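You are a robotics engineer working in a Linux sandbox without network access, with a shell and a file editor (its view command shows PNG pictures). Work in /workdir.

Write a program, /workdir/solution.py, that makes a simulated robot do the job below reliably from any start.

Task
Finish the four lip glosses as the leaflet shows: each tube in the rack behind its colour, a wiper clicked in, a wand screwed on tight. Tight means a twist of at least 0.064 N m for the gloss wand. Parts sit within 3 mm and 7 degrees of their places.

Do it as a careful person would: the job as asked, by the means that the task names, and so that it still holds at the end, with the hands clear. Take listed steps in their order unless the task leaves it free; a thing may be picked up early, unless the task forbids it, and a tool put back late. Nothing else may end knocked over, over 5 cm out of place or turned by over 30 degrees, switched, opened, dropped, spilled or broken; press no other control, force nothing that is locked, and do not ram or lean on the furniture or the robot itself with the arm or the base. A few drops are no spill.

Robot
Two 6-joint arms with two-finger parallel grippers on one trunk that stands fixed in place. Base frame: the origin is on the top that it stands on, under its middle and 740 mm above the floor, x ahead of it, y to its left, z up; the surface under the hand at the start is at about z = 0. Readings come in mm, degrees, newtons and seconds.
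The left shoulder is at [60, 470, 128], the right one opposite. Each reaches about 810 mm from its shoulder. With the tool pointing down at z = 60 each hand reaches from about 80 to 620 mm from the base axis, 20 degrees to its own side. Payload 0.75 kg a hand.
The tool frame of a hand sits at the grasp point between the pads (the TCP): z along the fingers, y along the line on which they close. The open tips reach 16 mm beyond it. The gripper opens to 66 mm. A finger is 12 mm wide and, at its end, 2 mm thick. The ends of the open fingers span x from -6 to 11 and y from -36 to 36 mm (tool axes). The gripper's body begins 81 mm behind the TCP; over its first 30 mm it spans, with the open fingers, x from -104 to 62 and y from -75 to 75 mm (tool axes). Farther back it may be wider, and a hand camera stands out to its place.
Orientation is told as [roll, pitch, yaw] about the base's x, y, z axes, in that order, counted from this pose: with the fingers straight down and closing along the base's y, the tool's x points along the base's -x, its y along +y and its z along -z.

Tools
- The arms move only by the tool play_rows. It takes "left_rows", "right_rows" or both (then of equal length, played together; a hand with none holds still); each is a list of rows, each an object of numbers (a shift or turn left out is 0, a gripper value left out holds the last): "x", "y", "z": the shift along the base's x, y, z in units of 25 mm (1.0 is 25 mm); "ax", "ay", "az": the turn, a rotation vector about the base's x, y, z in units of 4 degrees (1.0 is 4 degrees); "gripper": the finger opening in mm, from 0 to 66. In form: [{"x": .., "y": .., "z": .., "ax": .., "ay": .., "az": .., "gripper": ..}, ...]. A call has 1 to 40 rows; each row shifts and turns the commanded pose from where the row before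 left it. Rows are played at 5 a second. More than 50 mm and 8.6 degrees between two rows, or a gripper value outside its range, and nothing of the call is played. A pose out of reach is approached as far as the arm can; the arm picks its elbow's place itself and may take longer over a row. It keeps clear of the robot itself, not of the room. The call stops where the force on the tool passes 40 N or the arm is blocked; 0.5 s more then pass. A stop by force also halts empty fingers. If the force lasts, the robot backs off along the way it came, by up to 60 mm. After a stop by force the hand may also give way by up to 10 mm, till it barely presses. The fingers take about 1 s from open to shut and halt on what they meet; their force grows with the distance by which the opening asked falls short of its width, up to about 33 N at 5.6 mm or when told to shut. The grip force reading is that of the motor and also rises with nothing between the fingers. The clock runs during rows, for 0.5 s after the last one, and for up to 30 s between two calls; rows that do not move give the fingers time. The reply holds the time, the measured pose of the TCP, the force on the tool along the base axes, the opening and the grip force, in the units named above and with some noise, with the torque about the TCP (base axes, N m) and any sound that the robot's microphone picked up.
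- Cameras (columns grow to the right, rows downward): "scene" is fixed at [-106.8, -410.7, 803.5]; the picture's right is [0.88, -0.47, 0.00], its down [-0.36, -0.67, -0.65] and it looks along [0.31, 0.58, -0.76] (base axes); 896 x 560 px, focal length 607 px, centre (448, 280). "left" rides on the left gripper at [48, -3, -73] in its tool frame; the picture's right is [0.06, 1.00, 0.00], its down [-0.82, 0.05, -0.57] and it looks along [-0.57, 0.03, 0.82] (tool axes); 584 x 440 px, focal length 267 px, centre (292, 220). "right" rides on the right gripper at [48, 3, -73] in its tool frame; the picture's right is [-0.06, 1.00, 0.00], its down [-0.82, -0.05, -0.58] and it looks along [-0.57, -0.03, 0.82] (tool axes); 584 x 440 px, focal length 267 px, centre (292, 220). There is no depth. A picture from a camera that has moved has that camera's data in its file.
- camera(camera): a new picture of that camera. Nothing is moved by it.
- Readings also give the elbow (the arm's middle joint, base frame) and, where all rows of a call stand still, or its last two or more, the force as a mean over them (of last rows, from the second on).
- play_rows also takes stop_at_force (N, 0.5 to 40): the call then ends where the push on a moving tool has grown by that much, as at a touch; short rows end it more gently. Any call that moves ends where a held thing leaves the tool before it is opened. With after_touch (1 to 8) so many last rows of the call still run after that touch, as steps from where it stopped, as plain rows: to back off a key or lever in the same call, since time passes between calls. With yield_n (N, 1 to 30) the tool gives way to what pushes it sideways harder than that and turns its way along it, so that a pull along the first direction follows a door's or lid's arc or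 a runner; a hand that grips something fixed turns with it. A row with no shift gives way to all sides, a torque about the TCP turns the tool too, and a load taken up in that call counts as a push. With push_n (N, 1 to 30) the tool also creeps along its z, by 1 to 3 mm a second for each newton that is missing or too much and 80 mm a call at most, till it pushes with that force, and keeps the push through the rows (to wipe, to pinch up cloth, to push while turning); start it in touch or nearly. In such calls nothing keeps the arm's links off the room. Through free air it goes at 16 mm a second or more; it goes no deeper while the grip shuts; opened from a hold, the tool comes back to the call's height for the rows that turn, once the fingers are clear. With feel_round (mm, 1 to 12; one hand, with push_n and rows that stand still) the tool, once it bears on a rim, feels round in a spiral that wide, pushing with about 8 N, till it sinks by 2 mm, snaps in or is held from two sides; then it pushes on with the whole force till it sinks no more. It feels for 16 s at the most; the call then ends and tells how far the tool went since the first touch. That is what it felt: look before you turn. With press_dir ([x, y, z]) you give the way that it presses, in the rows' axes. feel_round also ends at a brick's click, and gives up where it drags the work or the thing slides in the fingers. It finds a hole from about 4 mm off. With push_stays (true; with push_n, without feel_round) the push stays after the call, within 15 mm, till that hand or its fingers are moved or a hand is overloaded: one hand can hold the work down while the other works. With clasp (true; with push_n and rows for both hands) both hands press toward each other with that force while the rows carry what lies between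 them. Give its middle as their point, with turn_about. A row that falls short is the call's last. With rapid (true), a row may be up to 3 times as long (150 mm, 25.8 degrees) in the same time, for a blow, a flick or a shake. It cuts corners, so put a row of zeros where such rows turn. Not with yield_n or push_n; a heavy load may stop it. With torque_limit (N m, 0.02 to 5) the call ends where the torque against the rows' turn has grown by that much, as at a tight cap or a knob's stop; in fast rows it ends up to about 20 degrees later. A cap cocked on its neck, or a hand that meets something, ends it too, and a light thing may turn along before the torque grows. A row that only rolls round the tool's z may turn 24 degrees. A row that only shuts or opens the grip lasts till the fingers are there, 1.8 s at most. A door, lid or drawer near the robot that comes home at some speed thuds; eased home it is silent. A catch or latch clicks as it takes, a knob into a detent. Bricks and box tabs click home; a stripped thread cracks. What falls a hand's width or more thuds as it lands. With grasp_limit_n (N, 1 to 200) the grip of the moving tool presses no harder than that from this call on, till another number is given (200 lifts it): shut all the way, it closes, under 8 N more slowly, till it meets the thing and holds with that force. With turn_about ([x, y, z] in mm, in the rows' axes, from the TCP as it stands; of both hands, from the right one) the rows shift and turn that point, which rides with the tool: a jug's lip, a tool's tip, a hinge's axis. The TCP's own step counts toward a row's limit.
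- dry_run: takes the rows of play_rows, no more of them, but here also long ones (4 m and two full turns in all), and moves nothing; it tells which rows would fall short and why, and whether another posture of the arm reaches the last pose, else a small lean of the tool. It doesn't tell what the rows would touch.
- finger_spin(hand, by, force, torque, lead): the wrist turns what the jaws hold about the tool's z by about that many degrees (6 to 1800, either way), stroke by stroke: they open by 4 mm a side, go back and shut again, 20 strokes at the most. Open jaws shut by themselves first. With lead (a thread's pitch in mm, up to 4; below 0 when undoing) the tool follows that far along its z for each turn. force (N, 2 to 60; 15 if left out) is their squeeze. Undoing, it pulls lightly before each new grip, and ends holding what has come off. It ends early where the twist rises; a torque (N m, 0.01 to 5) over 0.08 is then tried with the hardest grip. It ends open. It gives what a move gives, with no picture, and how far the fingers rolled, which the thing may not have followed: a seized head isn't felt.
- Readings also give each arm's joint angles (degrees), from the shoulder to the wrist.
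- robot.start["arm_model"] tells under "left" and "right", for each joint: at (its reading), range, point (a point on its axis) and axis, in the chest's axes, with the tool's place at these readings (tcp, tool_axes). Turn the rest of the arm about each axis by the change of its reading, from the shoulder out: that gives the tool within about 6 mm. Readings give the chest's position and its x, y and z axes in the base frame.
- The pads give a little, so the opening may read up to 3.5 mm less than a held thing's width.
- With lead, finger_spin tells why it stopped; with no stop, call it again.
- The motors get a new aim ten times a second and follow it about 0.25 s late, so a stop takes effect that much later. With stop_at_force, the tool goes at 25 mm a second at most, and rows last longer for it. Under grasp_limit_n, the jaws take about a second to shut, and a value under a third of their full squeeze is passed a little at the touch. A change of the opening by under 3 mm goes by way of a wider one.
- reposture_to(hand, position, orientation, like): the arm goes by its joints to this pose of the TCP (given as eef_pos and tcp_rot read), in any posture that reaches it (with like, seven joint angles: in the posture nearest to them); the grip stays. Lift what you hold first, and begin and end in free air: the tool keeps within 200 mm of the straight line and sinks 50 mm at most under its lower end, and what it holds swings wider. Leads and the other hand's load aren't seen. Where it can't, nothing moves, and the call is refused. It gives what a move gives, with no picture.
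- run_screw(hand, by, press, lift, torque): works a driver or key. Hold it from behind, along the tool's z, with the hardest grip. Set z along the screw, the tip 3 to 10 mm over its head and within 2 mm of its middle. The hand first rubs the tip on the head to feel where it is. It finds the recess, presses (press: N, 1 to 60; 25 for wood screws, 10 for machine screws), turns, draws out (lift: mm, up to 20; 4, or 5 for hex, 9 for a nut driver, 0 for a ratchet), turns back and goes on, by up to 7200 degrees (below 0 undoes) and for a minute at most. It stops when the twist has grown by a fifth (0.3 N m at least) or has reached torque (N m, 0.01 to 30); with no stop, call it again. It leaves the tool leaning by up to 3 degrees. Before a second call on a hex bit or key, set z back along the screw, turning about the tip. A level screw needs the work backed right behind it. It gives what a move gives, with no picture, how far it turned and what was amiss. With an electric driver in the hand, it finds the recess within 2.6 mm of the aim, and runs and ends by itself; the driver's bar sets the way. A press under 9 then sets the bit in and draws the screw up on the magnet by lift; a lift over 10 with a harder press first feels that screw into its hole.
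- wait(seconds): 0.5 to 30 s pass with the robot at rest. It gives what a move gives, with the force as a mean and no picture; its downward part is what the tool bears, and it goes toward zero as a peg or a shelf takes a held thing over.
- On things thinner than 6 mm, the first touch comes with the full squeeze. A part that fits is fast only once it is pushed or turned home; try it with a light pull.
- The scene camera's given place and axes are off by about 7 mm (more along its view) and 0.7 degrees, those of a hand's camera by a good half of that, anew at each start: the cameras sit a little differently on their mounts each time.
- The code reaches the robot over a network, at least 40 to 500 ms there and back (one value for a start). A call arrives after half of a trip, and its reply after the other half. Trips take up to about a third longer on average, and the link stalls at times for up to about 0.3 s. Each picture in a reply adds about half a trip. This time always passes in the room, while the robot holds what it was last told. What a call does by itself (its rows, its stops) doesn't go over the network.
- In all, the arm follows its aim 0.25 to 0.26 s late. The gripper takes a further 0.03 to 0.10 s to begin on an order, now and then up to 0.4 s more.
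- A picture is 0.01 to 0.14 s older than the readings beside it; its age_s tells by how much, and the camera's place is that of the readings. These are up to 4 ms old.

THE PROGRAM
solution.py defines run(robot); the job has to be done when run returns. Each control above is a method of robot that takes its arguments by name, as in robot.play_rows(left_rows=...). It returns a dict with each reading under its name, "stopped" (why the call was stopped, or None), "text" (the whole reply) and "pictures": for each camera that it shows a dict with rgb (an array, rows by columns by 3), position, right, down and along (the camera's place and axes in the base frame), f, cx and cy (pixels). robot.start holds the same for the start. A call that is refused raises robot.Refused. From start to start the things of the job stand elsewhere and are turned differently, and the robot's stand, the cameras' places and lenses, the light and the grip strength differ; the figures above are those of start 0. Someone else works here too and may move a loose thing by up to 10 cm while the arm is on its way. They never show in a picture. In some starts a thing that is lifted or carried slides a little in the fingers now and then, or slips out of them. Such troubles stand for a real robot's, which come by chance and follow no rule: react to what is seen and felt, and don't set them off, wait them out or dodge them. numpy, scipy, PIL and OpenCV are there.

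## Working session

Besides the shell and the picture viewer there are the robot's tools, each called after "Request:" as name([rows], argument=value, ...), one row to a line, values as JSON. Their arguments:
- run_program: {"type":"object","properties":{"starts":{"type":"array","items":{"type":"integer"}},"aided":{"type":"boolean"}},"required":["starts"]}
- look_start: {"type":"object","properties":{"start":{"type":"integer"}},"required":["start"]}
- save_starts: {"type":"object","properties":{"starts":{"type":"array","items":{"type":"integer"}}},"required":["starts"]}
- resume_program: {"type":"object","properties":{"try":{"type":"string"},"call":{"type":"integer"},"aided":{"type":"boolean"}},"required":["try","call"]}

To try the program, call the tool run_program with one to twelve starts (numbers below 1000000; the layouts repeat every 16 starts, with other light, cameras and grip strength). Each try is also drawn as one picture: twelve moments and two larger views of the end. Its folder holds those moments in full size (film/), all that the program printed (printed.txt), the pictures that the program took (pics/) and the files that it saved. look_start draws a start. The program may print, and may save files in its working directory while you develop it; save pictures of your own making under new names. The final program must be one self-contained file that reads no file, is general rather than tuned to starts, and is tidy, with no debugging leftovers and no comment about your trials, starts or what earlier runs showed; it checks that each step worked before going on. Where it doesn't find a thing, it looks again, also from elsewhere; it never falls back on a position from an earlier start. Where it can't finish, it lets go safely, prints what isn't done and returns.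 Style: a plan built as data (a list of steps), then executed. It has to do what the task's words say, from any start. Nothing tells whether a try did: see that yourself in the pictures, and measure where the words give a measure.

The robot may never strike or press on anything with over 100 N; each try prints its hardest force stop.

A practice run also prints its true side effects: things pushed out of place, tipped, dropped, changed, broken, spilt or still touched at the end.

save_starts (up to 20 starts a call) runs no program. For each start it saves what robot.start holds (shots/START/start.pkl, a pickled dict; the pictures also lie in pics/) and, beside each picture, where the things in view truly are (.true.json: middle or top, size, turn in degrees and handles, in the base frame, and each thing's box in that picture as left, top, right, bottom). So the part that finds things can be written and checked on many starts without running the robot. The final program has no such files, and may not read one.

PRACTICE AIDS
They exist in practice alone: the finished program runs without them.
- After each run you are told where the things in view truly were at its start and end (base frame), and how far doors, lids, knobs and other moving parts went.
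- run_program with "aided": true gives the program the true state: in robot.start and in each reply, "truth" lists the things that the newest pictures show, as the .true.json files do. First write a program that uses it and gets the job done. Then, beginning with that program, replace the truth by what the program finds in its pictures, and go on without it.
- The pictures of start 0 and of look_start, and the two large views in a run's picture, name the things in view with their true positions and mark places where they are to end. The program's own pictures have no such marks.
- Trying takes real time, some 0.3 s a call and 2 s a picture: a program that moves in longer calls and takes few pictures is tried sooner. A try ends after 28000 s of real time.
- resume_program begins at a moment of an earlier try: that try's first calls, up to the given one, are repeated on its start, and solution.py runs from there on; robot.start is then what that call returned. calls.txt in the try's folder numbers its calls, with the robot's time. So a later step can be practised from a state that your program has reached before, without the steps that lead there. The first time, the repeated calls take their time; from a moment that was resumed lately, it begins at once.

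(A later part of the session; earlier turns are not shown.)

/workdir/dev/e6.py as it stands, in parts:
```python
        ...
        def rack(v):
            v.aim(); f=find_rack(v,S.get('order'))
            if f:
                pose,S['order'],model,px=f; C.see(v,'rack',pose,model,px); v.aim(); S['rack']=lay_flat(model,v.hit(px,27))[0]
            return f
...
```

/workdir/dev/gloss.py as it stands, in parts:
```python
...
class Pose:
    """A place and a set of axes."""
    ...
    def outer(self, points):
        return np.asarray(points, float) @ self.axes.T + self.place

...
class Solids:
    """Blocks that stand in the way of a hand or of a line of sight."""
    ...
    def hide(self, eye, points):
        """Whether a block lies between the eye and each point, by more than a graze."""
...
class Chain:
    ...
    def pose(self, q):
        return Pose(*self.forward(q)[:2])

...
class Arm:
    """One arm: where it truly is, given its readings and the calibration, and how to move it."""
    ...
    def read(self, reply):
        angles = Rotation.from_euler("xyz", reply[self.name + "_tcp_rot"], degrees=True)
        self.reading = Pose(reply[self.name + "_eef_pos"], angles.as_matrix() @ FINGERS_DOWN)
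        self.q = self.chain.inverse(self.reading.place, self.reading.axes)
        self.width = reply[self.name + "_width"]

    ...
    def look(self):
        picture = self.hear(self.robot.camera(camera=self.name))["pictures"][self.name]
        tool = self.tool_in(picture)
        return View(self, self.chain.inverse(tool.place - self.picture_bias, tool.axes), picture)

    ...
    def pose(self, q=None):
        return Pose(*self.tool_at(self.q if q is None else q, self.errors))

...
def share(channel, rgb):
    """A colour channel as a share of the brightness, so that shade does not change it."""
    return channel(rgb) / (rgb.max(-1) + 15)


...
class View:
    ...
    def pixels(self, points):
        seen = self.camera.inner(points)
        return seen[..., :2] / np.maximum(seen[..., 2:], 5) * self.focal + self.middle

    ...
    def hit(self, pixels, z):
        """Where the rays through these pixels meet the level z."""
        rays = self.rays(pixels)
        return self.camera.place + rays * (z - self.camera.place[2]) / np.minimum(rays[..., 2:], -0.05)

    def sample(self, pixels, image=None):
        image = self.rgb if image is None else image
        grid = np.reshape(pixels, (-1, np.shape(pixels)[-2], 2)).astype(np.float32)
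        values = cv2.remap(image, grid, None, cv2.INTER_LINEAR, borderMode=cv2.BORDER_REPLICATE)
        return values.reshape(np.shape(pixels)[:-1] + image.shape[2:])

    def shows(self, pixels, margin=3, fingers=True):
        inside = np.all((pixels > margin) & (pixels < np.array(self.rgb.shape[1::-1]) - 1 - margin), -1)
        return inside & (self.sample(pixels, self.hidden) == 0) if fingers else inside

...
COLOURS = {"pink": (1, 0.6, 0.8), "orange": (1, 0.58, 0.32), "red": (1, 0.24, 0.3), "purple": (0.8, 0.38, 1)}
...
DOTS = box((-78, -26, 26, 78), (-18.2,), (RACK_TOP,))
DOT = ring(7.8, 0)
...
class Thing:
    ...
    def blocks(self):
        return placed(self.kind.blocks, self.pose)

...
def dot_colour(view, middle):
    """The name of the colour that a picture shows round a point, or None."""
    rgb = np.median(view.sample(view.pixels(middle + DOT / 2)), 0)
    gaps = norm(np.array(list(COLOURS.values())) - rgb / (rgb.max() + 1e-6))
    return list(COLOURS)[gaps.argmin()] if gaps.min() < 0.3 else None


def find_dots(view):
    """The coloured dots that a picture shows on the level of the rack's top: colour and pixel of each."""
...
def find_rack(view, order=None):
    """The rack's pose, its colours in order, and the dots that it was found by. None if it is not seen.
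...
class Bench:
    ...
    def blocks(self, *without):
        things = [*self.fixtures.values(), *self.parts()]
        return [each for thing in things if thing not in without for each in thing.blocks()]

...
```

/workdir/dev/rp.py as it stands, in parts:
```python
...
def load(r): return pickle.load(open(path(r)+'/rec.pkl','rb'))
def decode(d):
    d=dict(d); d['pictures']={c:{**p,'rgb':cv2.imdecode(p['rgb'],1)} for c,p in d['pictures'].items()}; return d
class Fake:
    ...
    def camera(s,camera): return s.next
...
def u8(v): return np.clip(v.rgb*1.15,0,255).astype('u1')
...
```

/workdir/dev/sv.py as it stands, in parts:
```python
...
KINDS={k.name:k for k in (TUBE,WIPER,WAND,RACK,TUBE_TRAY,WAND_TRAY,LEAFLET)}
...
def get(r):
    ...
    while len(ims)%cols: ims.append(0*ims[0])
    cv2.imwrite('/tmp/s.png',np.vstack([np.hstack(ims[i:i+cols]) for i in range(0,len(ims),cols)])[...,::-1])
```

Request:
run_program(starts=[65,81,67,68,69,70,71,74,75,77,72,66], aided=true)

```text
start 65: the program ran to its end; ended at 1736 s after 834 calls; force stops 0; side effects: none; picture: runs/020_start65/film.png
truly, at the start (base frame, mm): filling rack middle [197.0, 55.0, 14.0], turned 28.0 degrees; pink gloss tube middle [298.0, 315.0, 35.0], turned -96.0 degrees; orange gloss tube middle [309.0, 422.0, 35.0], turned -96.0 degrees; red gloss tube middle [293.0, 261.0, 35.0], turned -96.0 degrees; purple gloss tube middle [304.0, 369.0, 35.0], turned -96.0 degrees; white wiper middle [193.0, 414.0, 11.0], turned -6.0 degrees; gloss wand middle [159.0, -29.0, 12.0], turned -86.0 degrees; white wiper middle [204.0, 378.0, 21.0], turned 84.0 degrees; gloss wand middle [225.0, -168.0, 52.0], turned 90.0 degrees; white wiper middle [199.0, 325.0, 21.0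], turned 84.0 degrees; gloss wand middle [225.0, -222.0, 52.0], turned 90.0 degrees; white wiper middle [175.0, 253.0, 11.0], turned -46.0 degrees; gloss wand middle [225.0, -276.0, 52.0], turned 90.0 degrees; gloss leaflet middle [522.0, 67.0, 133.0], turned -89.0 degrees; wand tray middle [245.0, -195.0, 28.0], turned -90.0 degrees; tube tray middle [256.0, 346.0, 11.0], turned -96.0 degrees
truly, at the end (base frame, mm): filling rack middle [197.0, 55.0, 14.0], turned 28.0 degrees; pink gloss tube middle [124.0, 27.0, 35.0], turned -65.0 degrees; orange gloss tube middle [170.0, 51.0, 35.0], turned -155.0 degrees; red gloss tube middle [216.0, 75.0, 35.0], turned -155.0 degrees; purple gloss tube middle [262.0, 99.0, 35.0], turned -155.0 degrees; gloss wand middle [216.0, 75.0, 52.0], turned -172.0 degrees; gloss wand middle [170.0, 51.0, 52.0], turned 84.0 degrees; gloss wand middle [124.0, 27.0, 52.0], turned 130.0 degrees; gloss wand middle [262.0, 99.0, 52.0], turned -20.0 degrees; tube tray middle [255.0, 346.0, 11.0], turned -96.0 degrees; wand tray middle [245.0, -195.0, 28.0], turned -90.0 degrees
All four glosses are finished.
real 2705 cpu 281 robot 1736 calls 834

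start 81: the program ran to its end; ended at 1465 s after 688 calls; force stops 0; side effects: none; picture: runs/020_start81/film.png
truly, at the start (base frame, mm): filling rack middle [197.0, 56.0, 14.0], turned 28.0 degrees; pink gloss tube middle [298.0, 315.0, 35.0], turned -96.0 degrees; orange gloss tube middle [309.0, 422.0, 35.0], turned -96.0 degrees; red gloss tube middle [293.0, 261.0, 35.0], turned -96.0 degrees; purple gloss tube middle [303.0, 369.0, 35.0], turned -96.0 degrees; white wiper middle [193.0, 414.0, 11.0], turned -6.0 degrees; gloss wand middle [159.0, -29.0, 12.0], turned -86.0 degrees; white wiper middle [204.0, 378.0, 21.0], turned 84.0 degrees; gloss wand middle [225.0, -168.0, 52.0], turned 90.0 degrees; white wiper middle [199.0, 325.0, 21.0], turned 84.0 degrees; gloss wand middle [225.0, -222.0, 52.0], turned 90.0 degrees; white wiper middle [174.0, 253.0, 11.0], turned -46.0 degrees; gloss wand middle [225.0, -276.0, 52.0], turned 90.0 degrees; gloss leaflet middle [522.0, 67.0, 133.0], turned -89.0 degrees; wand tray middle [245.0, -195.0, 28.0], turned -90.0 degrees; tube tray middle [256.0, 346.0, 11.0], turned -96.0 degrees
truly, at the end (base frame, mm): filling rack middle [197.0, 55.0, 14.0], turned 27.0 degrees; pink gloss tube middle [124.0, 27.0, 35.0], turned -65.0 degrees; orange gloss tube middle [170.0, 51.0, 35.0], turned -156.0 degrees; red gloss tube middle [216.0, 75.0, 35.0], turned -154.0 degrees; purple gloss tube middle [263.0, 99.0, 35.0], turned -155.0 degrees; gloss wand middle [124.0, 27.0, 52.0], turned 159.0 degrees; gloss wand middle [216.0, 75.0, 52.0], turned 85.0 degrees; gloss wand middle [170.0, 51.0, 52.0], turned 85.0 degrees; gloss wand middle [263.0, 99.0, 52.0], turned -22.0 degrees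; tube tray middle [255.0, 347.0, 11.0], turned -96.0 degrees; wand tray middle [245.0, -195.0, 28.0], turned -90.0 degrees
All four glosses are finished.
real 2293 cpu 258 robot 1465 calls 688

start 67: the program ran to its end; ended at 1326 s after 675 calls; force stops 0; side effects: none; picture: runs/020_start67/film.png
truly, at the start (base frame, mm): filling rack middle [297.0, 11.0, 14.0], turned 56.0 degrees; pink gloss tube middle [329.0, 247.0, 35.0], turned -94.0 degrees; orange gloss tube middle [337.0, 355.0, 35.0], turned -94.0 degrees; red gloss tube middle [325.0, 193.0, 35.0], turned -94.0 degrees; purple gloss tube middle [333.0, 301.0, 35.0], turned -94.0 degrees; gloss wand middle [275.0, -164.0, 52.0], turned 90.0 degrees; white wiper middle [233.0, 309.0, 21.0], turned 86.0 degrees; gloss wand middle [275.0, -218.0, 52.0], turned 90.0 degrees; white wiper middle [229.0, 255.0, 21.0], turned 86.0 degrees; gloss wand middle [275.0, -272.0, 52.0], turned 90.0 degrees; white wiper middle [225.0, 201.0, 21.0], turned 86.0 degrees; gloss wand middle [322.0, -380.0, 12.0], turned 92.0 degrees; wand tray middle [295.0, -245.0, 28.0], turned -90.0 degrees; gloss leaflet middle [559.0, 18.0, 133.0], turned -90.0 degrees; tube tray middle [286.0, 277.0, 11.0], turned -94.0 degrees
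truly, at the end (base frame, mm): filling rack middle [297.0, 11.0, 14.0], turned 55.0 degrees; pink gloss tube middle [246.0, -48.0, 35.0], turned -37.0 degrees; orange gloss tube middle [275.0, -5.0, 35.0], turned -127.0 degrees; red gloss tube middle [305.0, 38.0, 35.0], turned -128.0 degrees; purple gloss tube middle [334.0, 80.0, 35.0], turned -128.0 degrees; gloss wand middle [305.0, 38.0, 52.0], turned 82.0 degrees; gloss wand middle [275.0, -5.0, 52.0], turned 97.0 degrees; gloss wand middle [334.0, 80.0, 52.0], turned 7.0 degrees; gloss wand middle [246.0, -48.0, 52.0], turned 2.0 degrees; tube tray middle [286.0, 278.0, 11.0], turned -95.0 degrees; wand tray middle [295.0, -245.0, 28.0], turned -90.0 degrees
All four glosses are finished.
real 1983 cpu 116 robot 1326 calls 675

start 68: the program ran to its end; ended at 1533 s after 736 calls; force stops 0; side effects: none; picture: runs/020_start68/film.png
truly, at the start (base frame, mm): filling rack middle [353.0, 129.0, 14.0], turned 161.0 degrees; pink gloss tube middle [392.0, 387.0, 35.0], turned -89.0 degrees; orange gloss tube middle [390.0, 495.0, 35.0], turned -89.0 degrees; red gloss tube middle [393.0, 333.0, 35.0], turned -89.0 degrees; purple gloss tube middle [391.0, 441.0, 35.0], turned -89.0 degrees; white wiper middle [290.0, 493.0, 21.0], turned 91.0 degrees; gloss wand middle [294.0, -84.0, 17.0], turned 121.0 degrees; white wiper middle [291.0, 439.0, 21.0], turned 91.0 degrees; gloss wand middle [286.0, -142.0, 52.0], turned 100.0 degrees; white wiper middle [292.0, 385.0, 21.0], turned 91.0 degrees; gloss wand middle [295.0, -195.0, 52.0], turned 100.0 degrees; white wiper middle [293.0, 331.0, 21.0], turned 91.0 degrees; gloss wand middle [305.0, -249.0, 52.0], turned 100.0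 degrees; wand tray middle [311.0, -165.0, 28.0], turned -80.0 degrees; tube tray middle [346.0, 413.0, 11.0], turned -89.0 degrees; gloss leaflet middle [612.0, 118.0, 133.0], turned -89.0 degrees
truly, at the end (base frame, mm): filling rack middle [353.0, 129.0, 14.0], turned 161.0 degrees; pink gloss tube middle [424.0, 95.0, 35.0], turned -111.0 degrees; orange gloss tube middle [375.0, 112.0, 35.0], turned 159.0 degrees; red gloss tube middle [326.0, 128.0, 35.0], turned -111.0 degrees; purple gloss tube middle [276.0, 145.0, 35.0], turned -111.0 degrees; gloss wand middle [424.0, 95.0, 52.0], turned 23.0 degrees; gloss wand middle [375.0, 112.0, 52.0], turned 174.0 degrees; gloss wand middle [326.0, 128.0, 52.0], turned -170.0 degrees; gloss wand middle [276.0, 145.0, 52.0], turned -154.0 degrees; tube tray middle [345.0, 414.0, 11.0], turned -89.0 degrees; wand tray middle [311.0, -165.0, 28.0], turned -80.0 degrees
pink, set a wand in the tube: the wand is not where it was seen
All four glosses are finished.
real 2277 cpu 169 robot 1533 calls 736

start 69: the program ran to its end; ended at 1478 s after 733 calls; force stops 0; side effects: none; picture: runs/020_start69/film.png
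truly, at the start (base frame, mm): filling rack middle [214.0, -13.0, 14.0], turned -20.0 degrees; pink gloss tube middle [386.0, 226.0, 35.0], turned -93.0 degrees; orange gloss tube middle [391.0, 334.0, 35.0], turned -93.0 degrees; red gloss tube middle [384.0, 172.0, 35.0], turned -93.0 degrees; purple gloss tube middle [389.0, 280.0, 35.0], turned -93.0 degrees; white wiper middle [292.0, 339.0, 21.0], turned 87.0 degrees; gloss wand middle [336.0, -144.0, 12.0], turned -8.0 degrees; white wiper middle [289.0, 285.0, 21.0], turned 87.0 degrees; gloss wand middle [329.0, -263.0, 52.0], turned 88.0 degrees; white wiper middle [286.0, 231.0, 21.0], turned 87.0 degrees; gloss wand middle [327.0, -317.0, 52.0], turned 88.0 degrees; white wiper middle [284.0, 177.0, 21.0], turned 87.0 degrees; gloss wand middle [324.0, -371.0, 52.0], turned 88.0 degrees; wand tray middle [348.0, -291.0, 28.0], turned -92.0 degrees; tube tray middle [343.0, 255.0, 11.0], turned -93.0 degrees; gloss leaflet middle [600.0, -83.0, 133.0], turned -92.0 degrees
truly, at the end (base frame, mm): filling rack middle [215.0, -14.0, 14.0], turned -20.0 degrees; pink gloss tube middle [144.0, 21.0, 35.0], turned -112.0 degrees; orange gloss tube middle [193.0, 4.0, 35.0], turned -111.0 degrees; red gloss tube middle [242.0, -14.0, 35.0], turned -113.0 degrees; purple gloss tube middle [291.0, -31.0, 35.0], turned -113.0 degrees; gloss wand middle [144.0, 21.0, 52.0], turned -47.0 degrees; gloss wand middle [193.0, 4.0, 52.0], turned -157.0 degrees; gloss wand middle [242.0, -14.0, 52.0], turned 37.0 degrees; gloss wand middle [291.0, -31.0, 52.0], turned 52.0 degrees; wand tray middle [348.0, -291.0, 28.0], turned -92.0 degrees; tube tray middle [342.0, 256.0, 11.0], turned -93.0 degrees
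All four glosses are finished.
real 2195 cpu 142 robot 1478 calls 733

start 70: the program ran to its end; ended at 1846 s after 904 calls; force stops 0; side effects: none; picture: runs/020_start70/film.png
truly, at the start (base frame, mm): filling rack middle [291.0, 97.0, 14.0], turned -90.0 degrees; pink gloss tube middle [326.0, 369.0, 35.0], turned -88.0 degrees; orange gloss tube middle [323.0, 477.0, 35.0], turned -88.0 degrees; red gloss tube middle [327.0, 315.0, 35.0], turned -88.0 degrees; purple gloss tube middle [324.0, 423.0, 35.0], turned -88.0 degrees; white wiper middle [223.0, 474.0, 21.0], turned 92.0 degrees; gloss wand middle [267.0, -62.0, 52.0], turned 90.0 degrees; white wiper middle [224.0, 420.0, 21.0], turned 92.0 degrees; gloss wand middle [267.0, -116.0, 52.0], turned 90.0 degrees; white wiper middle [226.0, 366.0, 21.0], turned 92.0 degrees; gloss wand middle [267.0, -170.0, 52.0], turned 90.0 degrees; white wiper middle [227.0, 312.0, 21.0], turned 92.0 degrees; gloss wand middle [321.0, -303.0, 12.0], turned 108.0 degrees; wand tray middle [287.0, -143.0, 28.0], turned -90.0 degrees; gloss leaflet middle [524.0, 96.0, 133.0], turned -90.0 degrees; tube tray middle [280.0, 395.0, 11.0], turned -88.0 degrees
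truly, at the end (base frame, mm): filling rack middle [291.0, 96.0, 14.0], turned -90.0 degrees; pink gloss tube middle [300.0, 174.0, 35.0], turned -93.0 degrees; orange gloss tube middle [300.0, 122.0, 35.0], turned -93.0 degrees; red gloss tube middle [300.0, 70.0, 35.0], turned -93.0 degrees; purple gloss tube middle [300.0, 18.0, 35.0], turned 177.0 degrees; gloss wand middle [300.0, 122.0, 52.0], turned 57.0 degrees; gloss wand middle [300.0, 18.0, 52.0], turned 102.0 degrees; gloss wand middle [300.0, 70.0, 52.0], turned 102.0 degrees; gloss wand middle [300.0, 174.0, 52.0], turned 61.0 degrees; tube tray middle [280.0, 395.0, 11.0], turned -88.0 degrees; wand tray middle [287.0, -143.0, 28.0], turned -90.0 degrees
pink, stand the tube in the rack: no picture shows the rack with its four colours
pink, stand the tube in the rack: no picture shows the rack with its four colours
pink, stand the tube in the rack: no picture shows the rack with its four colours
pink, stand the tube in the rack: no picture shows the rack with its four colours
pink, set a wand in the tube: the rack is not where it was seen
All four glosses are finished.
real 2596 cpu 140 robot 1846 calls 904

start 71: the program ran to its end; ended at 1559 s after 705 calls; force stops 1, the hardest at 40 N; side effects: none; picture: runs/020_start71/film.png
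truly, at the start (base frame, mm): filling rack middle [269.0, 8.0, 14.0], turned -92.0 degrees; pink gloss tube middle [346.0, 289.0, 35.0], turned -83.0 degrees; orange gloss tube middle [333.0, 396.0, 35.0], turned -83.0 degrees; red gloss tube middle [353.0, 235.0, 35.0], turned -83.0 degrees; purple gloss tube middle [340.0, 343.0, 35.0], turned -83.0 degrees; white wiper middle [236.0, 410.0, 12.0], turned 16.0 degrees; gloss wand middle [270.0, -186.0, 52.0], turned 87.0 degrees; white wiper middle [240.0, 330.0, 21.0], turned 97.0 degrees; gloss wand middle [255.0, -242.0, 17.0], turned 88.0 degrees; white wiper middle [247.0, 277.0, 21.0], turned 97.0 degrees; gloss wand middle [265.0, -293.0, 52.0], turned 87.0 degrees; white wiper middle [254.0, 223.0, 21.0], turned 97.0 degrees; gloss wand middle [262.0, -347.0, 52.0], turned 87.0 degrees; wand tray middle [286.0, -267.0, 28.0], turned -93.0 degrees; tube tray middle [298.0, 310.0, 11.0], turned -83.0 degrees; gloss leaflet middle [570.0, -87.0, 133.0], turned -92.0 degrees
truly, at the end (base frame, mm): filling rack middle [269.0, 8.0, 14.0], turned -92.0 degrees; pink gloss tube middle [281.0, 86.0, 35.0], turned -94.0 degrees; orange gloss tube middle [279.0, 34.0, 35.0], turned -93.0 degrees; red gloss tube middle [277.0, -19.0, 35.0], turned -95.0 degrees; purple gloss tube middle [276.0, -70.0, 35.0], turned 86.0 degrees; gloss wand middle [279.0, 34.0, 52.0], turned 100.0 degrees; gloss wand middle [281.0, 86.0, 52.0], turned 111.0 degrees; gloss wand middle [277.0, -19.0, 52.0], turned 131.0 degrees; gloss wand middle [276.0, -70.0, 52.0], turned 147.0 degrees; tube tray middle [298.0, 311.0, 11.0], turned -83.0 degrees; wand tray middle [276.0, -267.0, 28.0], turned -92.0 degrees
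pink, set a wiper in the neck: the left arm was stopped: stopped in row 3 (left hand): the force on the tool passed its limit at 40 N (the readings are from after the stop); the commanded pose is now the measured one
All four glosses are finished.
real 2266 cpu 136 robot 1559 calls 705

start 74: the program ran to its end; ended at 1591 s after 743 calls; force stops 0; side effects: none; picture: runs/020_start74/film.png
truly, at the start (base frame, mm): filling rack middle [263.0, 45.0, 14.0], turned 22.0 degrees; pink gloss tube middle [332.0, 253.0, 35.0], turned -88.0 degrees; orange gloss tube middle [327.0, 361.0, 35.0], turned -88.0 degrees; red gloss tube middle [334.0, 199.0, 35.0], turned -88.0 degrees; purple gloss tube middle [330.0, 307.0, 35.0], turned -88.0 degrees; white wiper middle [227.0, 356.0, 21.0], turned 92.0 degrees; gloss wand middle [312.0, -84.0, 12.0], turned -87.0 degrees; white wiper middle [230.0, 302.0, 21.0], turned 92.0 degrees; gloss wand middle [246.0, -247.0, 52.0], turned 77.0 degrees; white wiper middle [232.0, 248.0, 21.0], turned 92.0 degrees; gloss wand middle [234.0, -299.0, 52.0], turned 77.0 degrees; white wiper middle [234.0, 194.0, 21.0], turned 92.0 degrees; gloss wand middle [221.0, -352.0, 52.0], turned 77.0 degrees; gloss leaflet middle [536.0, -100.0, 133.0], turned -85.0 degrees; tube tray middle [286.0, 278.0, 11.0], turned -88.0 degrees; wand tray middle [259.0, -277.0, 28.0], turned -103.0 degrees
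truly, at the end (base frame, mm): filling rack middle [263.0, 44.0, 14.0], turned 21.0 degrees; pink gloss tube middle [187.0, 24.0, 35.0], turned -71.0 degrees; orange gloss tube middle [235.0, 43.0, 35.0], turned -72.0 degrees; red gloss tube middle [284.0, 62.0, 35.0], turned -161.0 degrees; purple gloss tube middle [332.0, 81.0, 35.0], turned -161.0 degrees; gloss wand middle [332.0, 81.0, 52.0], turned 16.0 degrees; gloss wand middle [187.0, 24.0, 52.0], turned 48.0 degrees; gloss wand middle [235.0, 43.0, 52.0], turned 63.0 degrees; gloss wand middle [284.0, 62.0, 52.0], turned -26.0 degrees; wand tray middle [259.0, -277.0, 28.0], turned -103.0 degrees; tube tray middle [285.0, 278.0, 11.0], turned -87.0 degrees
purple, set a wand in the tube: no wand for the purple gloss is in the pictures
All four glosses are finished.
real 2396 cpu 184 robot 1591 calls 743

start 75: the program ran to its end; ended at 1345 s after 652 calls; force stops 0; side effects: none; picture: runs/020_start75/film.png
truly, at the start (base frame, mm): filling rack middle [273.0, 5.0, 14.0], turned 63.0 degrees; pink gloss tube middle [350.0, 240.0, 35.0], turned -86.0 degrees; orange gloss tube middle [343.0, 348.0, 35.0], turned -86.0 degrees; red gloss tube middle [353.0, 186.0, 35.0], turned -86.0 degrees; purple gloss tube middle [347.0, 294.0, 35.0], turned -86.0 degrees; white wiper middle [226.0, 360.0, 11.0], turned -135.0 degrees; gloss wand middle [275.0, -164.0, 52.0], turned 90.0 degrees; white wiper middle [247.0, 288.0, 21.0], turned 94.0 degrees; gloss wand middle [275.0, -218.0, 52.0], turned 90.0 degrees; white wiper middle [250.0, 234.0, 21.0], turned 94.0 degrees; gloss wand middle [275.0, -272.0, 52.0], turned 90.0 degrees; white wiper middle [254.0, 180.0,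 21.0], turned 94.0 degrees; gloss wand middle [223.0, -376.0, 12.0], turned -77.0 degrees; wand tray middle [295.0, -245.0, 28.0], turned -90.0 degrees; gloss leaflet middle [562.0, 20.0, 133.0], turned -89.0 degrees; tube tray middle [303.0, 264.0, 11.0], turned -86.0 degrees
truly, at the end (base frame, mm): filling rack middle [274.0, 6.0, 14.0], turned 62.0 degrees; pink gloss tube middle [229.0, -59.0, 35.0], turned -120.0 degrees; orange gloss tube middle [254.0, -13.0, 35.0], turned -121.0 degrees; red gloss tube middle [278.0, 33.0, 35.0], turned -120.0 degrees; purple gloss tube middle [302.0, 79.0, 35.0], turned -120.0 degrees; gloss wand middle [254.0, -13.0, 52.0], turned 89.0 degrees; gloss wand middle [278.0, 33.0, 52.0], turned 104.0 degrees; gloss wand middle [302.0, 79.0, 52.0], turned 105.0 degrees; gloss wand middle [229.0, -59.0, 52.0], turned 34.0 degrees; tube tray middle [303.0, 264.0, 11.0], turned -86.0 degrees; wand tray middle [295.0, -245.0, 28.0], turned -90.0 degrees
All four glosses are finished.
real 2101 cpu 185 robot 1345 calls 652

start 77: the program ran to its end; ended at 1533 s after 715 calls; force stops 0; side effects: none; picture: runs/020_start77/film.png
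truly, at the start (base frame, mm): filling rack middle [294.0, 31.0, 14.0], turned 132.0 degrees; pink gloss tube middle [323.0, 244.0, 35.0], turned -88.0 degrees; orange gloss tube middle [319.0, 352.0, 35.0], turned -88.0 degrees; red gloss tube middle [325.0, 190.0, 35.0], turned -88.0 degrees; purple gloss tube middle [321.0, 298.0, 35.0], turned -88.0 degrees; white wiper middle [219.0, 348.0, 21.0], turned 92.0 degrees; gloss wand middle [276.0, -181.0, 52.0], turned 85.0 degrees; white wiper middle [221.0, 294.0, 21.0], turned 92.0 degrees; gloss wand middle [271.0, -235.0, 52.0], turned 85.0 degrees; white wiper middle [223.0, 240.0, 21.0], turned 92.0 degrees; gloss wand middle [266.0, -289.0, 52.0], turned 85.0 degrees; white wiper middle [226.0, 186.0, 21.0], turned 92.0 degrees; gloss wand middle [296.0, -409.0, 12.0], turned 70.0 degrees; gloss leaflet middle [535.0, 48.0, 133.0], turned -89.0 degrees; wand tray middle [288.0, -263.0, 28.0], turned -95.0 degrees; tube tray middle [277.0, 269.0, 11.0], turned -88.0 degrees
truly, at the end (base frame, mm): filling rack middle [294.0, 30.0, 14.0], turned 131.0 degrees; pink gloss tube middle [339.0, -34.0, 35.0], turned -51.0 degrees; orange gloss tube middle [305.0, 5.0, 35.0], turned -141.0 degrees; red gloss tube middle [270.0, 44.0, 35.0], turned -51.0 degrees; purple gloss tube middle [236.0, 83.0, 35.0], turned -141.0 degrees; gloss wand middle [270.0, 44.0, 52.0], turned 143.0 degrees; gloss wand middle [305.0, 5.0, 52.0], turned 143.0 degrees; gloss wand middle [236.0, 83.0, 52.0], turned 145.0 degrees; gloss wand middle [339.0, -34.0, 52.0], turned 132.0 degrees; tube tray middle [276.0, 270.0, 11.0], turned -88.0 degrees; wand tray middle [289.0, -263.0, 28.0], turned -95.0 degrees
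All four glosses are finished.
real 2234 cpu 105 robot 1533 calls 715

start 72: the program ran to its end; ended at 1444 s after 692 calls; force stops 0; side effects: none; picture: runs/020_start72/film.png
truly, at the start (base frame, mm): filling rack middle [230.0, 72.0, 14.0], turned -26.0 degrees; pink gloss tube middle [333.0, 301.0, 35.0], turned -92.0 degrees; orange gloss tube middle [336.0, 409.0, 35.0], turned -92.0 degrees; red gloss tube middle [331.0, 247.0, 35.0], turned -92.0 degrees; purple gloss tube middle [334.0, 355.0, 35.0], turned -92.0 degrees; white wiper middle [236.0, 413.0, 21.0], turned 88.0 degrees; gloss wand middle [264.0, -136.0, 52.0], turned 88.0 degrees; white wiper middle [235.0, 359.0, 21.0], turned 88.0 degrees; gloss wand middle [262.0, -190.0, 52.0], turned 88.0 degrees; white wiper middle [251.0, 296.0, 11.0], turned 3.0 degrees; gloss wand middle [260.0, -244.0, 52.0], turned 88.0 degrees; white wiper middle [231.0, 251.0, 21.0], turned 88.0 degrees; gloss wand middle [258.0, -298.0, 52.0], turned 88.0 degrees; tube tray middle [289.0, 330.0, 11.0], turned -92.0 degrees; wand tray middle [281.0, -218.0, 28.0], turned -92.0 degrees; gloss leaflet middle [557.0, 57.0, 133.0], turned -94.0 degrees
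truly, at the end (base frame, mm): filling rack middle [230.0, 71.0, 14.0], turned -26.0 degrees; pink gloss tube middle [164.0, 113.0, 35.0], turned -119.0 degrees; orange gloss tube middle [210.0, 90.0, 35.0], turned -118.0 degrees; red gloss tube middle [257.0, 68.0, 35.0], turned -119.0 degrees; purple gloss tube middle [304.0, 45.0, 35.0], turned -119.0 degrees; gloss wand middle [164.0, 113.0, 52.0], turned 106.0 degrees; gloss wand middle [210.0, 90.0, 52.0], turned 106.0 degrees; gloss wand middle [257.0, 68.0, 52.0], turned 106.0 degrees; gloss wand middle [304.0, 45.0, 52.0], turned 106.0 degrees; tube tray middle [288.0, 330.0, 11.0], turned -92.0 degrees; wand tray middle [281.0, -217.0, 28.0], turned -92.0 degrees
pink, set a wiper in the neck: the wiper is not where it was seen
All four glosses are finished.
real 2107 cpu 123 robot 1444 calls 692

start 66: the program ran to its end; ended at 1400 s after 636 calls; force stops 0; side effects: none; picture: runs/020_start66/film.png
truly, at the start (base frame, mm): filling rack middle [255.0, 47.0, 14.0], turned 152.0 degrees; pink gloss tube middle [344.0, 248.0, 35.0], turned -92.0 degrees; orange gloss tube middle [347.0, 356.0, 35.0], turned -92.0 degrees; red gloss tube middle [342.0, 194.0, 35.0], turned -92.0 degrees; purple gloss tube middle [345.0, 302.0, 35.0], turned -92.0 degrees; white wiper middle [247.0, 359.0, 21.0], turned 88.0 degrees; gloss wand middle [287.0, -164.0, 52.0], turned 83.0 degrees; gloss wand middle [281.0, -218.0, 52.0], turned 83.0 degrees; gloss wand middle [274.0, -271.0, 52.0], turned 83.0 degrees; gloss wand middle [260.0, -358.0, 51.0], turned 145.0 degrees; tube tray middle [300.0, 276.0, 11.0], turned -92.0 degrees; gloss leaflet middle [561.0, 13.0, 133.0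], turned -86.0 degrees; wand tray middle [297.0, -247.0, 28.0], turned -97.0 degrees
truly, at the end (base frame, mm): filling rack middle [255.0, 47.0, 14.0], turned 152.0 degrees; pink gloss tube middle [320.0, 3.0, 35.0], turned -120.0 degrees; orange gloss tube middle [274.0, 27.0, 35.0], turned -120.0 degrees; red gloss tube middle [227.0, 51.0, 35.0], turned -120.0 degrees; purple gloss tube middle [181.0, 75.0, 35.0], turned -121.0 degrees; gloss wand middle [227.0, 51.0, 52.0], turned 87.0 degrees; gloss wand middle [274.0, 27.0, 52.0], turned 92.0 degrees; gloss wand middle [181.0, 75.0, 52.0], turned 104.0 degrees; gloss wand middle [320.0, 3.0, 52.0], turned -56.0 degrees; tube tray middle [299.0, 277.0, 11.0], turned -92.0 degrees; wand tray middle [297.0, -247.0, 28.0], turned -97.0 degrees
All four glosses are finished.
real 2020 cpu 98 robot 1400 calls 636
```

```bash
cd /workdir/dev; export OMP_NUM_THREADS=1; python - <<'EOF'
from sv import *
V,D=get('020_start70'); ids=sorted(V)[:16]
for i in sorted(V)[:82]:
    v=V[i]; d=find_dots(v)
    if len(d)>=2 and i<70: print(i,v.arm.name,[(n,v.hit(p,27).round()[:2].tolist()) for n,p in d],bool(find_rack(v)))
ims=[cv2.resize(u8(V[i]),None,fx=.6,fy=.6,interpolation=cv2.INTER_AREA) for i in ids]
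for im,i in zip(ims,ids): cv2.putText(im,str(i),(4,14),0,.5,(255,255,0),1)
cv2.imwrite('/tmp/s.png',np.vstack([np.hstack(ims[i:i+4]) for i in range(0,16,4)])[...,::-1])
EOF
```

```text
2 left [('red', [268.0, 60.0]), ('orange', [267.0, 113.0]), ('pink', [267.0, 166.0])] False
4 left [('purple', [267.0, 6.0]), ('red', [267.0, 60.0]), ('orange', [266.0, 113.0])] False
6 left [('orange', [270.0, 116.0]), ('red', [271.0, 64.0]), ('purple', [271.0, 11.0])] False
8 left [('orange', [270.0, 119.0]), ('red', [271.0, 67.0]), ('purple', [271.0, 14.0])] False
10 left [('red', [270.0, 67.0]), ('purple', [270.0, 15.0])] False
12 left [('purple', [266.0, 14.0]), ('red', [266.0, 67.0]), ('orange', [266.0, 119.0])] False
16 left [('purple', [265.0, 16.0]), ('red', [265.0, 69.0]), ('orange', [264.0, 120.0])] False
29 right [('red', [278.0, 60.0]), ('purple', [277.0, 9.0])] False
36 left [('red', [273.0, 64.0]), ('orange', [272.0, 116.0])] False
38 left [('purple', [272.0, 9.0]), ('red', [272.0, 63.0]), ('orange', [271.0, 116.0])] False
40 left [('orange', [268.0, 118.0]), ('red', [268.0, 66.0]), ('purple', [269.0, 13.0])] False
42 left [('red', [267.0, 66.0]), ('purple', [268.0, 13.0])] False
44 left [('orange', [268.0, 123.0]), ('red', [268.0, 71.0]), ('purple', [268.0, 19.0])] False
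46 left [('purple', [270.0, 18.0]), ('red', [269.0, 70.0]), ('orange', [269.0, 122.0])] False
50 left [('purple', [270.0, 19.0]), ('red', [269.0, 71.0]), ('orange', [268.0, 123.0])] False
63 right [('red', [280.0, 57.0]), ('purple', [279.0, 7.0])] False
```

View /tmp/s.png

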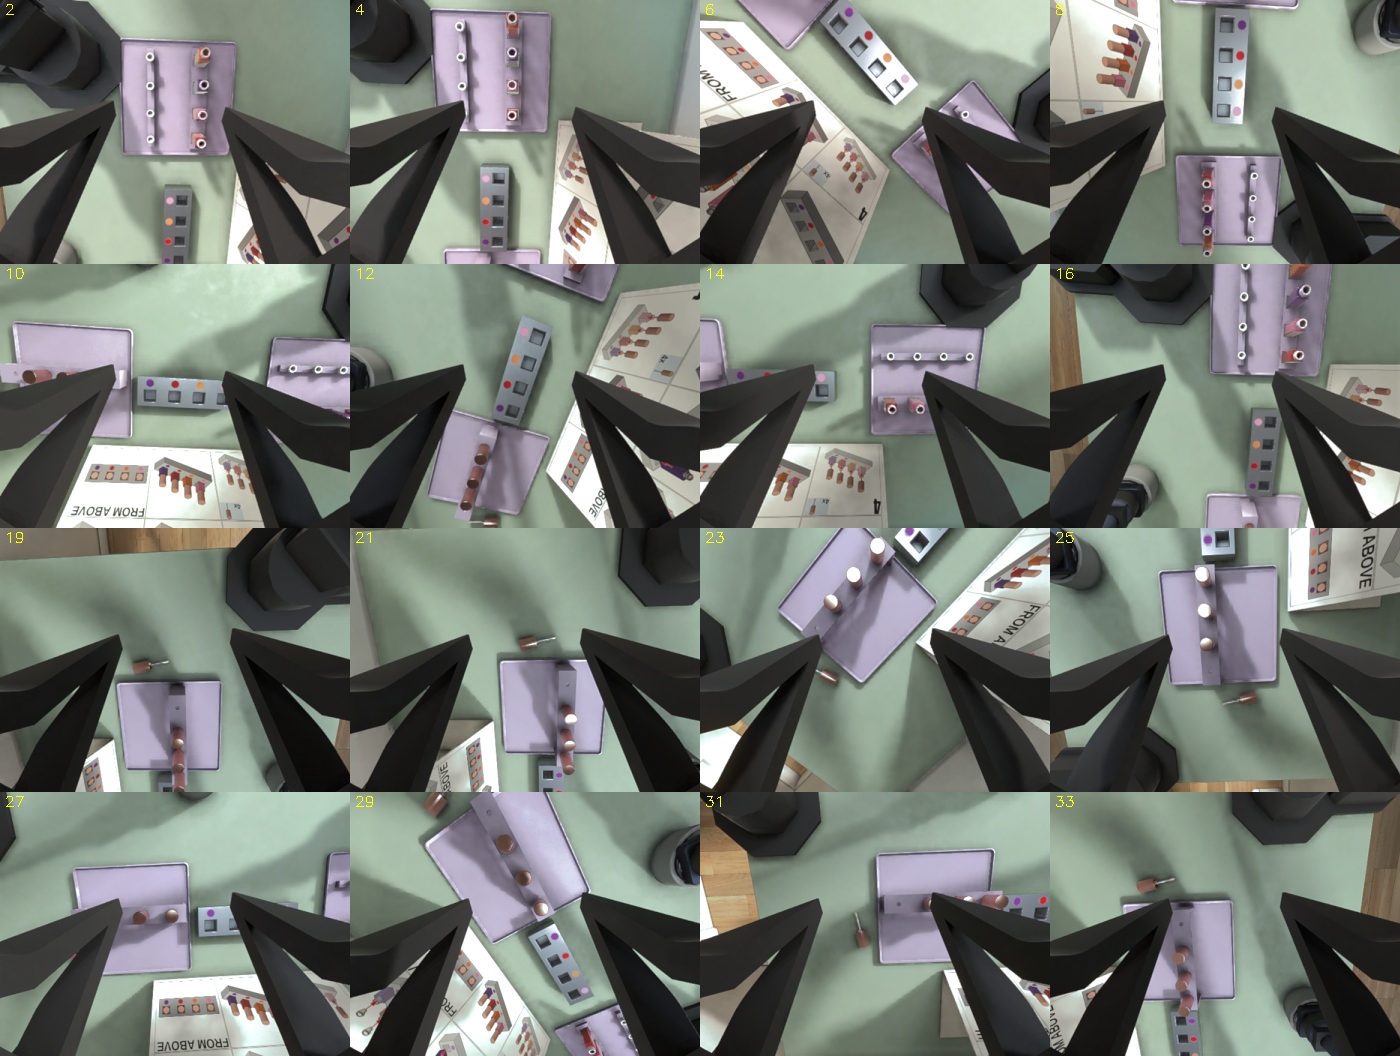

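```bash
cd /workdir/dev; export OMP_NUM_THREADS=1; cat > t60.py <<'EOF'
from sv import *
from sv import _c
def small(r,n=16):
    D=load(r); F=Fake(D); A={h:Arm(F,h) for h in('left','right')}; V=[]; N=[x for x in D['notes'] if x[1]=='bench'][0]
    for a,e in zip(A.values(),N[3]): a.errors=e
    for i,(name,k,d) in enumerate(D['log'][:N[0]]):
        if name=='camera': F.next=decode(d); v=A[k['camera']].look(); v.i=i; V.append(v)
        elif 'left_eef_pos' in d:
            for a in A.values(): a.read(d)
        if len(V)==n: break
    for v in V: v.arm.robot=None
    return V,[Thing(KINDS[x[0]],Pose(x[3],x[4]),x[1]) for x in N[2]]
if __name__=='__main__':
  S={}
  for r in sorted(glob.glob('/workdir/runs/019_*')+glob.glob('/workdir/runs/020_*')+glob.glob('/workdir/runs/018_*')):
    V,T=small(r,24); rack=T[0]; scr=Solids([b for t in T[1:] for b in t.blocks()]); out=[]; S[r[-11:]]=[]
    for j,c in enumerate(COLOURS):
        x=[]; P=rack.pose.outer(DOTS[j])
        for v in V:
            if v.shows(v.pixels(P+DOT*1.3)).all() and not scr.hide(v.camera.place,P+DOT).any():
                rgb=np.median(v.sample(v.pixels(P+DOT/2.5)),0); bg=np.median(v.sample(v.pixels(P+DOT*1.45)),0); x.append([*rgb/rgb.max(),rgb.max(),share(vivid,rgb),share(vivid,bg),dot_colour(v,P)==c,c in [n for n,_ in find_dots(v)]])
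        x=np.array(x); m=np.median(x,0); out.append('%.2f %.2f %.2f v%.2f-%.2f bg%.2f %d/%d/%d'%(*m[:3],x[:,4].min(),m[4],x[:,5].max(),x[:,7].sum(),x[:,6].sum(),len(x)))
    print(r[-11:-8],r[-2:],' | '.join(out))
EOF
python t60.py
```

```text
018 15 1.00 0.59 0.72 v0.31-0.38 bg0.07 11/12/12 | 1.00 0.53 0.31 v0.40-0.44 bg0.05 12/12/12 | 1.00 0.29 0.32 v0.56-0.65 bg0.06 14/14/14 | 0.88 0.44 1.00 v0.40-0.49 bg0.05 13/13/13
/01 t2 1.00 0.58 0.72 v0.35-0.39 bg0.06 14/14/14 | 1.00 0.54 0.28 v0.38-0.43 bg0.05 14/14/14 | 1.00 0.27 0.30 v0.34-0.67 bg0.13 14/14/15 | 0.83 0.46 1.00 v0.15-0.49 bg0.05 12/12/13
/01 t4 1.00 0.60 0.74 v0.30-0.37 bg0.05 13/13/13 | 1.00 0.57 0.29 v0.35-0.40 bg0.07 14/14/14 | 1.00 0.25 0.28 v0.61-0.68 bg0.07 13/13/13 | 0.84 0.44 1.00 v0.39-0.49 bg0.03 14/14/14
/01 t9 1.00 0.61 0.76 v0.34-0.37 bg0.04 14/14/14 | 1.00 0.56 0.29 v0.38-0.41 bg0.04 17/17/17 | 1.00 0.27 0.30 v0.56-0.66 bg0.05 17/17/17 | 0.84 0.49 1.00 v0.39-0.46 bg0.04 12/12/12
019 48 1.00 0.61 0.75 v0.33-0.37 bg0.04 16/16/16 | 1.00 0.56 0.28 v0.38-0.41 bg0.03 16/16/16 | 1.00 0.19 0.23 v0.64-0.74 bg0.04 16/16/16 | 0.81 0.37 1.00 v0.52-0.56 bg0.03 15/15/15
019 49 1.00 0.62 0.75 v0.34-0.36 bg0.05 17/17/17 | 1.00 0.55 0.30 v0.38-0.42 bg0.05 18/18/18 | 1.00 0.26 0.29 v0.57-0.68 bg0.05 19/19/19 | 0.82 0.41 1.00 v0.43-0.52 bg0.04 17/17/17
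019 51 1.00 0.63 0.76 v0.29-0.34 bg0.07 18/18/18 | 1.00 0.55 0.29 v0.32-0.42 bg0.05 22/22/22 | 1.00 0.24 0.28 v0.61-0.69 bg0.04 21/21/21 | 0.82 0.41 1.00 v0.48-0.52 bg0.03 18/18/18
019 52 1.00 0.59 0.74 v0.29-0.37 bg0.05 13/13/13 | 1.00 0.54 0.29 v0.34-0.42 bg0.05 15/15/15 | 1.00 0.25 0.28 v0.59-0.68 bg0.03 16/16/16 | 0.84 0.45 1.00 v0.40-0.49 bg0.01 16/16/16
019 53 1.00 0.62 0.76 v0.29-0.36 bg0.03 16/17/17 | 1.00 0.56 0.31 v0.36-0.41 bg0.04 17/17/17 | 1.00 0.27 0.30 v0.58-0.67 bg0.03 18/18/18 | 0.82 0.41 1.00 v0.44-0.52 bg0.03 17/17/17
019 54 1.00 0.60 0.75 v0.32-0.37 bg0.02 15/15/15 | 1.00 0.55 0.29 v0.38-0.42 bg0.02 16/16/16 | 1.00 0.24 0.28 v0.58-0.70 bg0.03 18/18/18 | 0.82 0.42 1.00 v0.47-0.51 bg0.02 18/18/18
019 55 1.00 0.62 0.77 v0.27-0.35 bg0.03 17/17/17 | 1.00 0.59 0.32 v0.34-0.38 bg0.02 18/18/18 | 1.00 0.29 0.32 v0.55-0.64 bg0.03 15/15/16 | 0.82 0.44 1.00 v0.38-0.50 bg0.03 14/14/14
019 58 1.00 0.74 0.89 v0.21-0.24 bg0.08 9/20/20 | 1.00 0.67 0.42 v0.26-0.30 bg0.05 23/23/23 | 1.00 0.24 0.28 v0.66-0.70 bg0.06 21/21/21 | 0.83 0.37 1.00 v0.54-0.57 bg0.06 19/19/19
019 59 1.00 0.62 0.77 v0.28-0.35 bg0.04 17/17/17 | 1.00 0.56 0.31 v0.33-0.41 bg0.04 17/17/17 | 1.00 0.23 0.26 v0.60-0.70 bg0.04 18/18/18 | 0.83 0.42 1.00 v0.47-0.52 bg0.02 16/16/16
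019 60 1.00 0.62 0.76 v0.32-0.35 bg0.05 16/17/17 | 1.00 0.55 0.30 v0.36-0.41 bg0.05 19/19/19 | 1.00 0.25 0.29 v0.58-0.68 bg0.03 18/18/18 | 0.83 0.42 1.00 v0.45-0.51 bg0.03 17/17/17
019 61 1.00 0.59 0.74 v0.36-0.38 bg0.05 19/19/19 | 1.00 0.55 0.27 v0.39-0.42 bg0.05 19/19/19 | 1.00 0.25 0.28 v0.60-0.68 bg0.04 17/17/17 | 0.83 0.45 1.00 v0.42-0.50 bg0.03 16/16/16
019 62 1.00 0.58 0.72 v0.36-0.39 bg0.06 18/18/18 | 1.00 0.53 0.28 v0.39-0.43 bg0.06 21/21/21 | 1.00 0.26 0.29 v0.59-0.68 bg0.05 20/20/20 | 0.83 0.45 1.00 v0.40-0.50 bg0.02 18/18/18
020 65 1.00 0.62 0.75 v0.30-0.36 bg0.05 18/19/19 | 1.00 0.57 0.32 v0.34-0.40 bg0.04 17/17/17 | 1.00 0.27 0.30 v0.57-0.68 bg0.04 19/19/19 | 0.82 0.42 1.00 v0.44-0.52 bg0.03 19/19/19
020 66 1.00 0.59 0.74 v0.35-0.39 bg0.04 17/17/17 | 1.00 0.54 0.28 v0.38-0.43 bg0.04 16/16/16 | 1.00 0.28 0.31 v0.61-0.66 bg0.03 17/17/17 | 0.83 0.48 1.00 v0.42-0.47 bg0.04 14/14/14
020 67 1.00 0.62 0.76 v0.24-0.36 bg0.06 18/18/18 | 1.00 0.64 0.35 v0.20-0.34 bg0.06 18/20/20 | 1.00 0.21 0.26 v0.63-0.72 bg0.06 21/21/21 | 0.83 0.37 1.00 v0.54-0.57 bg0.06 19/19/19
020 68 1.00 0.56 0.71 v0.23-0.40 bg0.08 13/14/14 | 1.00 0.51 0.26 v0.32-0.45 bg0.07 13/13/13 | 1.00 0.23 0.27 v0.64-0.69 bg0.07 14/15/15 | 0.84 0.45 1.00 v0.45-0.50 bg0.06 13/13/13
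020 69 1.00 0.63 0.77 v0.30-0.34 bg0.03 17/17/17 | 1.00 0.57 0.31 v0.35-0.40 bg0.05 17/17/17 | 1.00 0.26 0.30 v0.57-0.68 bg0.05 19/19/19 | 0.82 0.42 1.00 v0.42-0.51 bg0.03 17/17/17
020 70 1.00 0.78 0.93 v0.15-0.20 bg0.06 1/11/13 | 1.00 0.70 0.42 v0.15-0.28 bg0.05 12/14/15 | 1.00 0.24 0.28 v0.62-0.70 bg0.06 16/16/16 | 0.85 0.41 1.00 v0.47-0.52 bg0.07 18/18/18
020 71 1.00 0.62 0.75 v0.30-0.36 bg0.02 17/17/17 | 1.00 0.56 0.31 v0.34-0.40 bg0.04 18/18/18 | 1.00 0.26 0.30 v0.55-0.67 bg0.03 19/19/19 | 0.83 0.44 1.00 v0.39-0.50 bg0.03 18/18/18
020 72 1.00 0.70 0.84 v0.19-0.28 bg0.02 10/15/15 | 1.00 0.63 0.38 v0.24-0.34 bg0.02 18/19/19 | 1.00 0.26 0.29 v0.58-0.67 bg0.03 19/19/19 | 0.83 0.42 1.00 v0.43-0.51 bg0.03 20/20/20
020 74 1.00 0.60 0.74 v0.34-0.38 bg0.05 20/20/20 | 1.00 0.54 0.28 v0.39-0.43 bg0.06 23/23/23 | 1.00 0.25 0.28 v0.64-0.69 bg0.05 21/21/21 | 0.82 0.41 1.00 v0.50-0.52 bg0.04 20/20/20
020 75 1.00 0.64 0.77 v0.21-0.34 bg0.05 17/18/18 | 1.00 0.56 0.29 v0.27-0.41 bg0.04 17/17/17 | 1.00 0.25 0.28 v0.58-0.68 bg0.03 18/18/18 | 0.81 0.41 1.00 v0.46-0.52 bg0.02 16/16/16
020 77 1.00 0.58 0.74 v0.37-0.39 bg0.06 19/19/19 | 1.00 0.53 0.27 v0.41-0.44 bg0.07 19/19/19 | 1.00 0.25 0.28 v0.61-0.68 bg0.05 17/17/17 | 0.82 0.45 1.00 v0.45-0.49 bg0.04 16/16/16
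020 81 1.00 0.62 0.80 v0.29-0.35 bg0.05 17/17/17 | 1.00 0.57 0.32 v0.34-0.40 bg0.04 18/18/18 | 1.00 0.25 0.29 v0.58-0.69 bg0.05 19/19/19 | 0.82 0.42 1.00 v0.43-0.51 bg0.05 17/17/17
```

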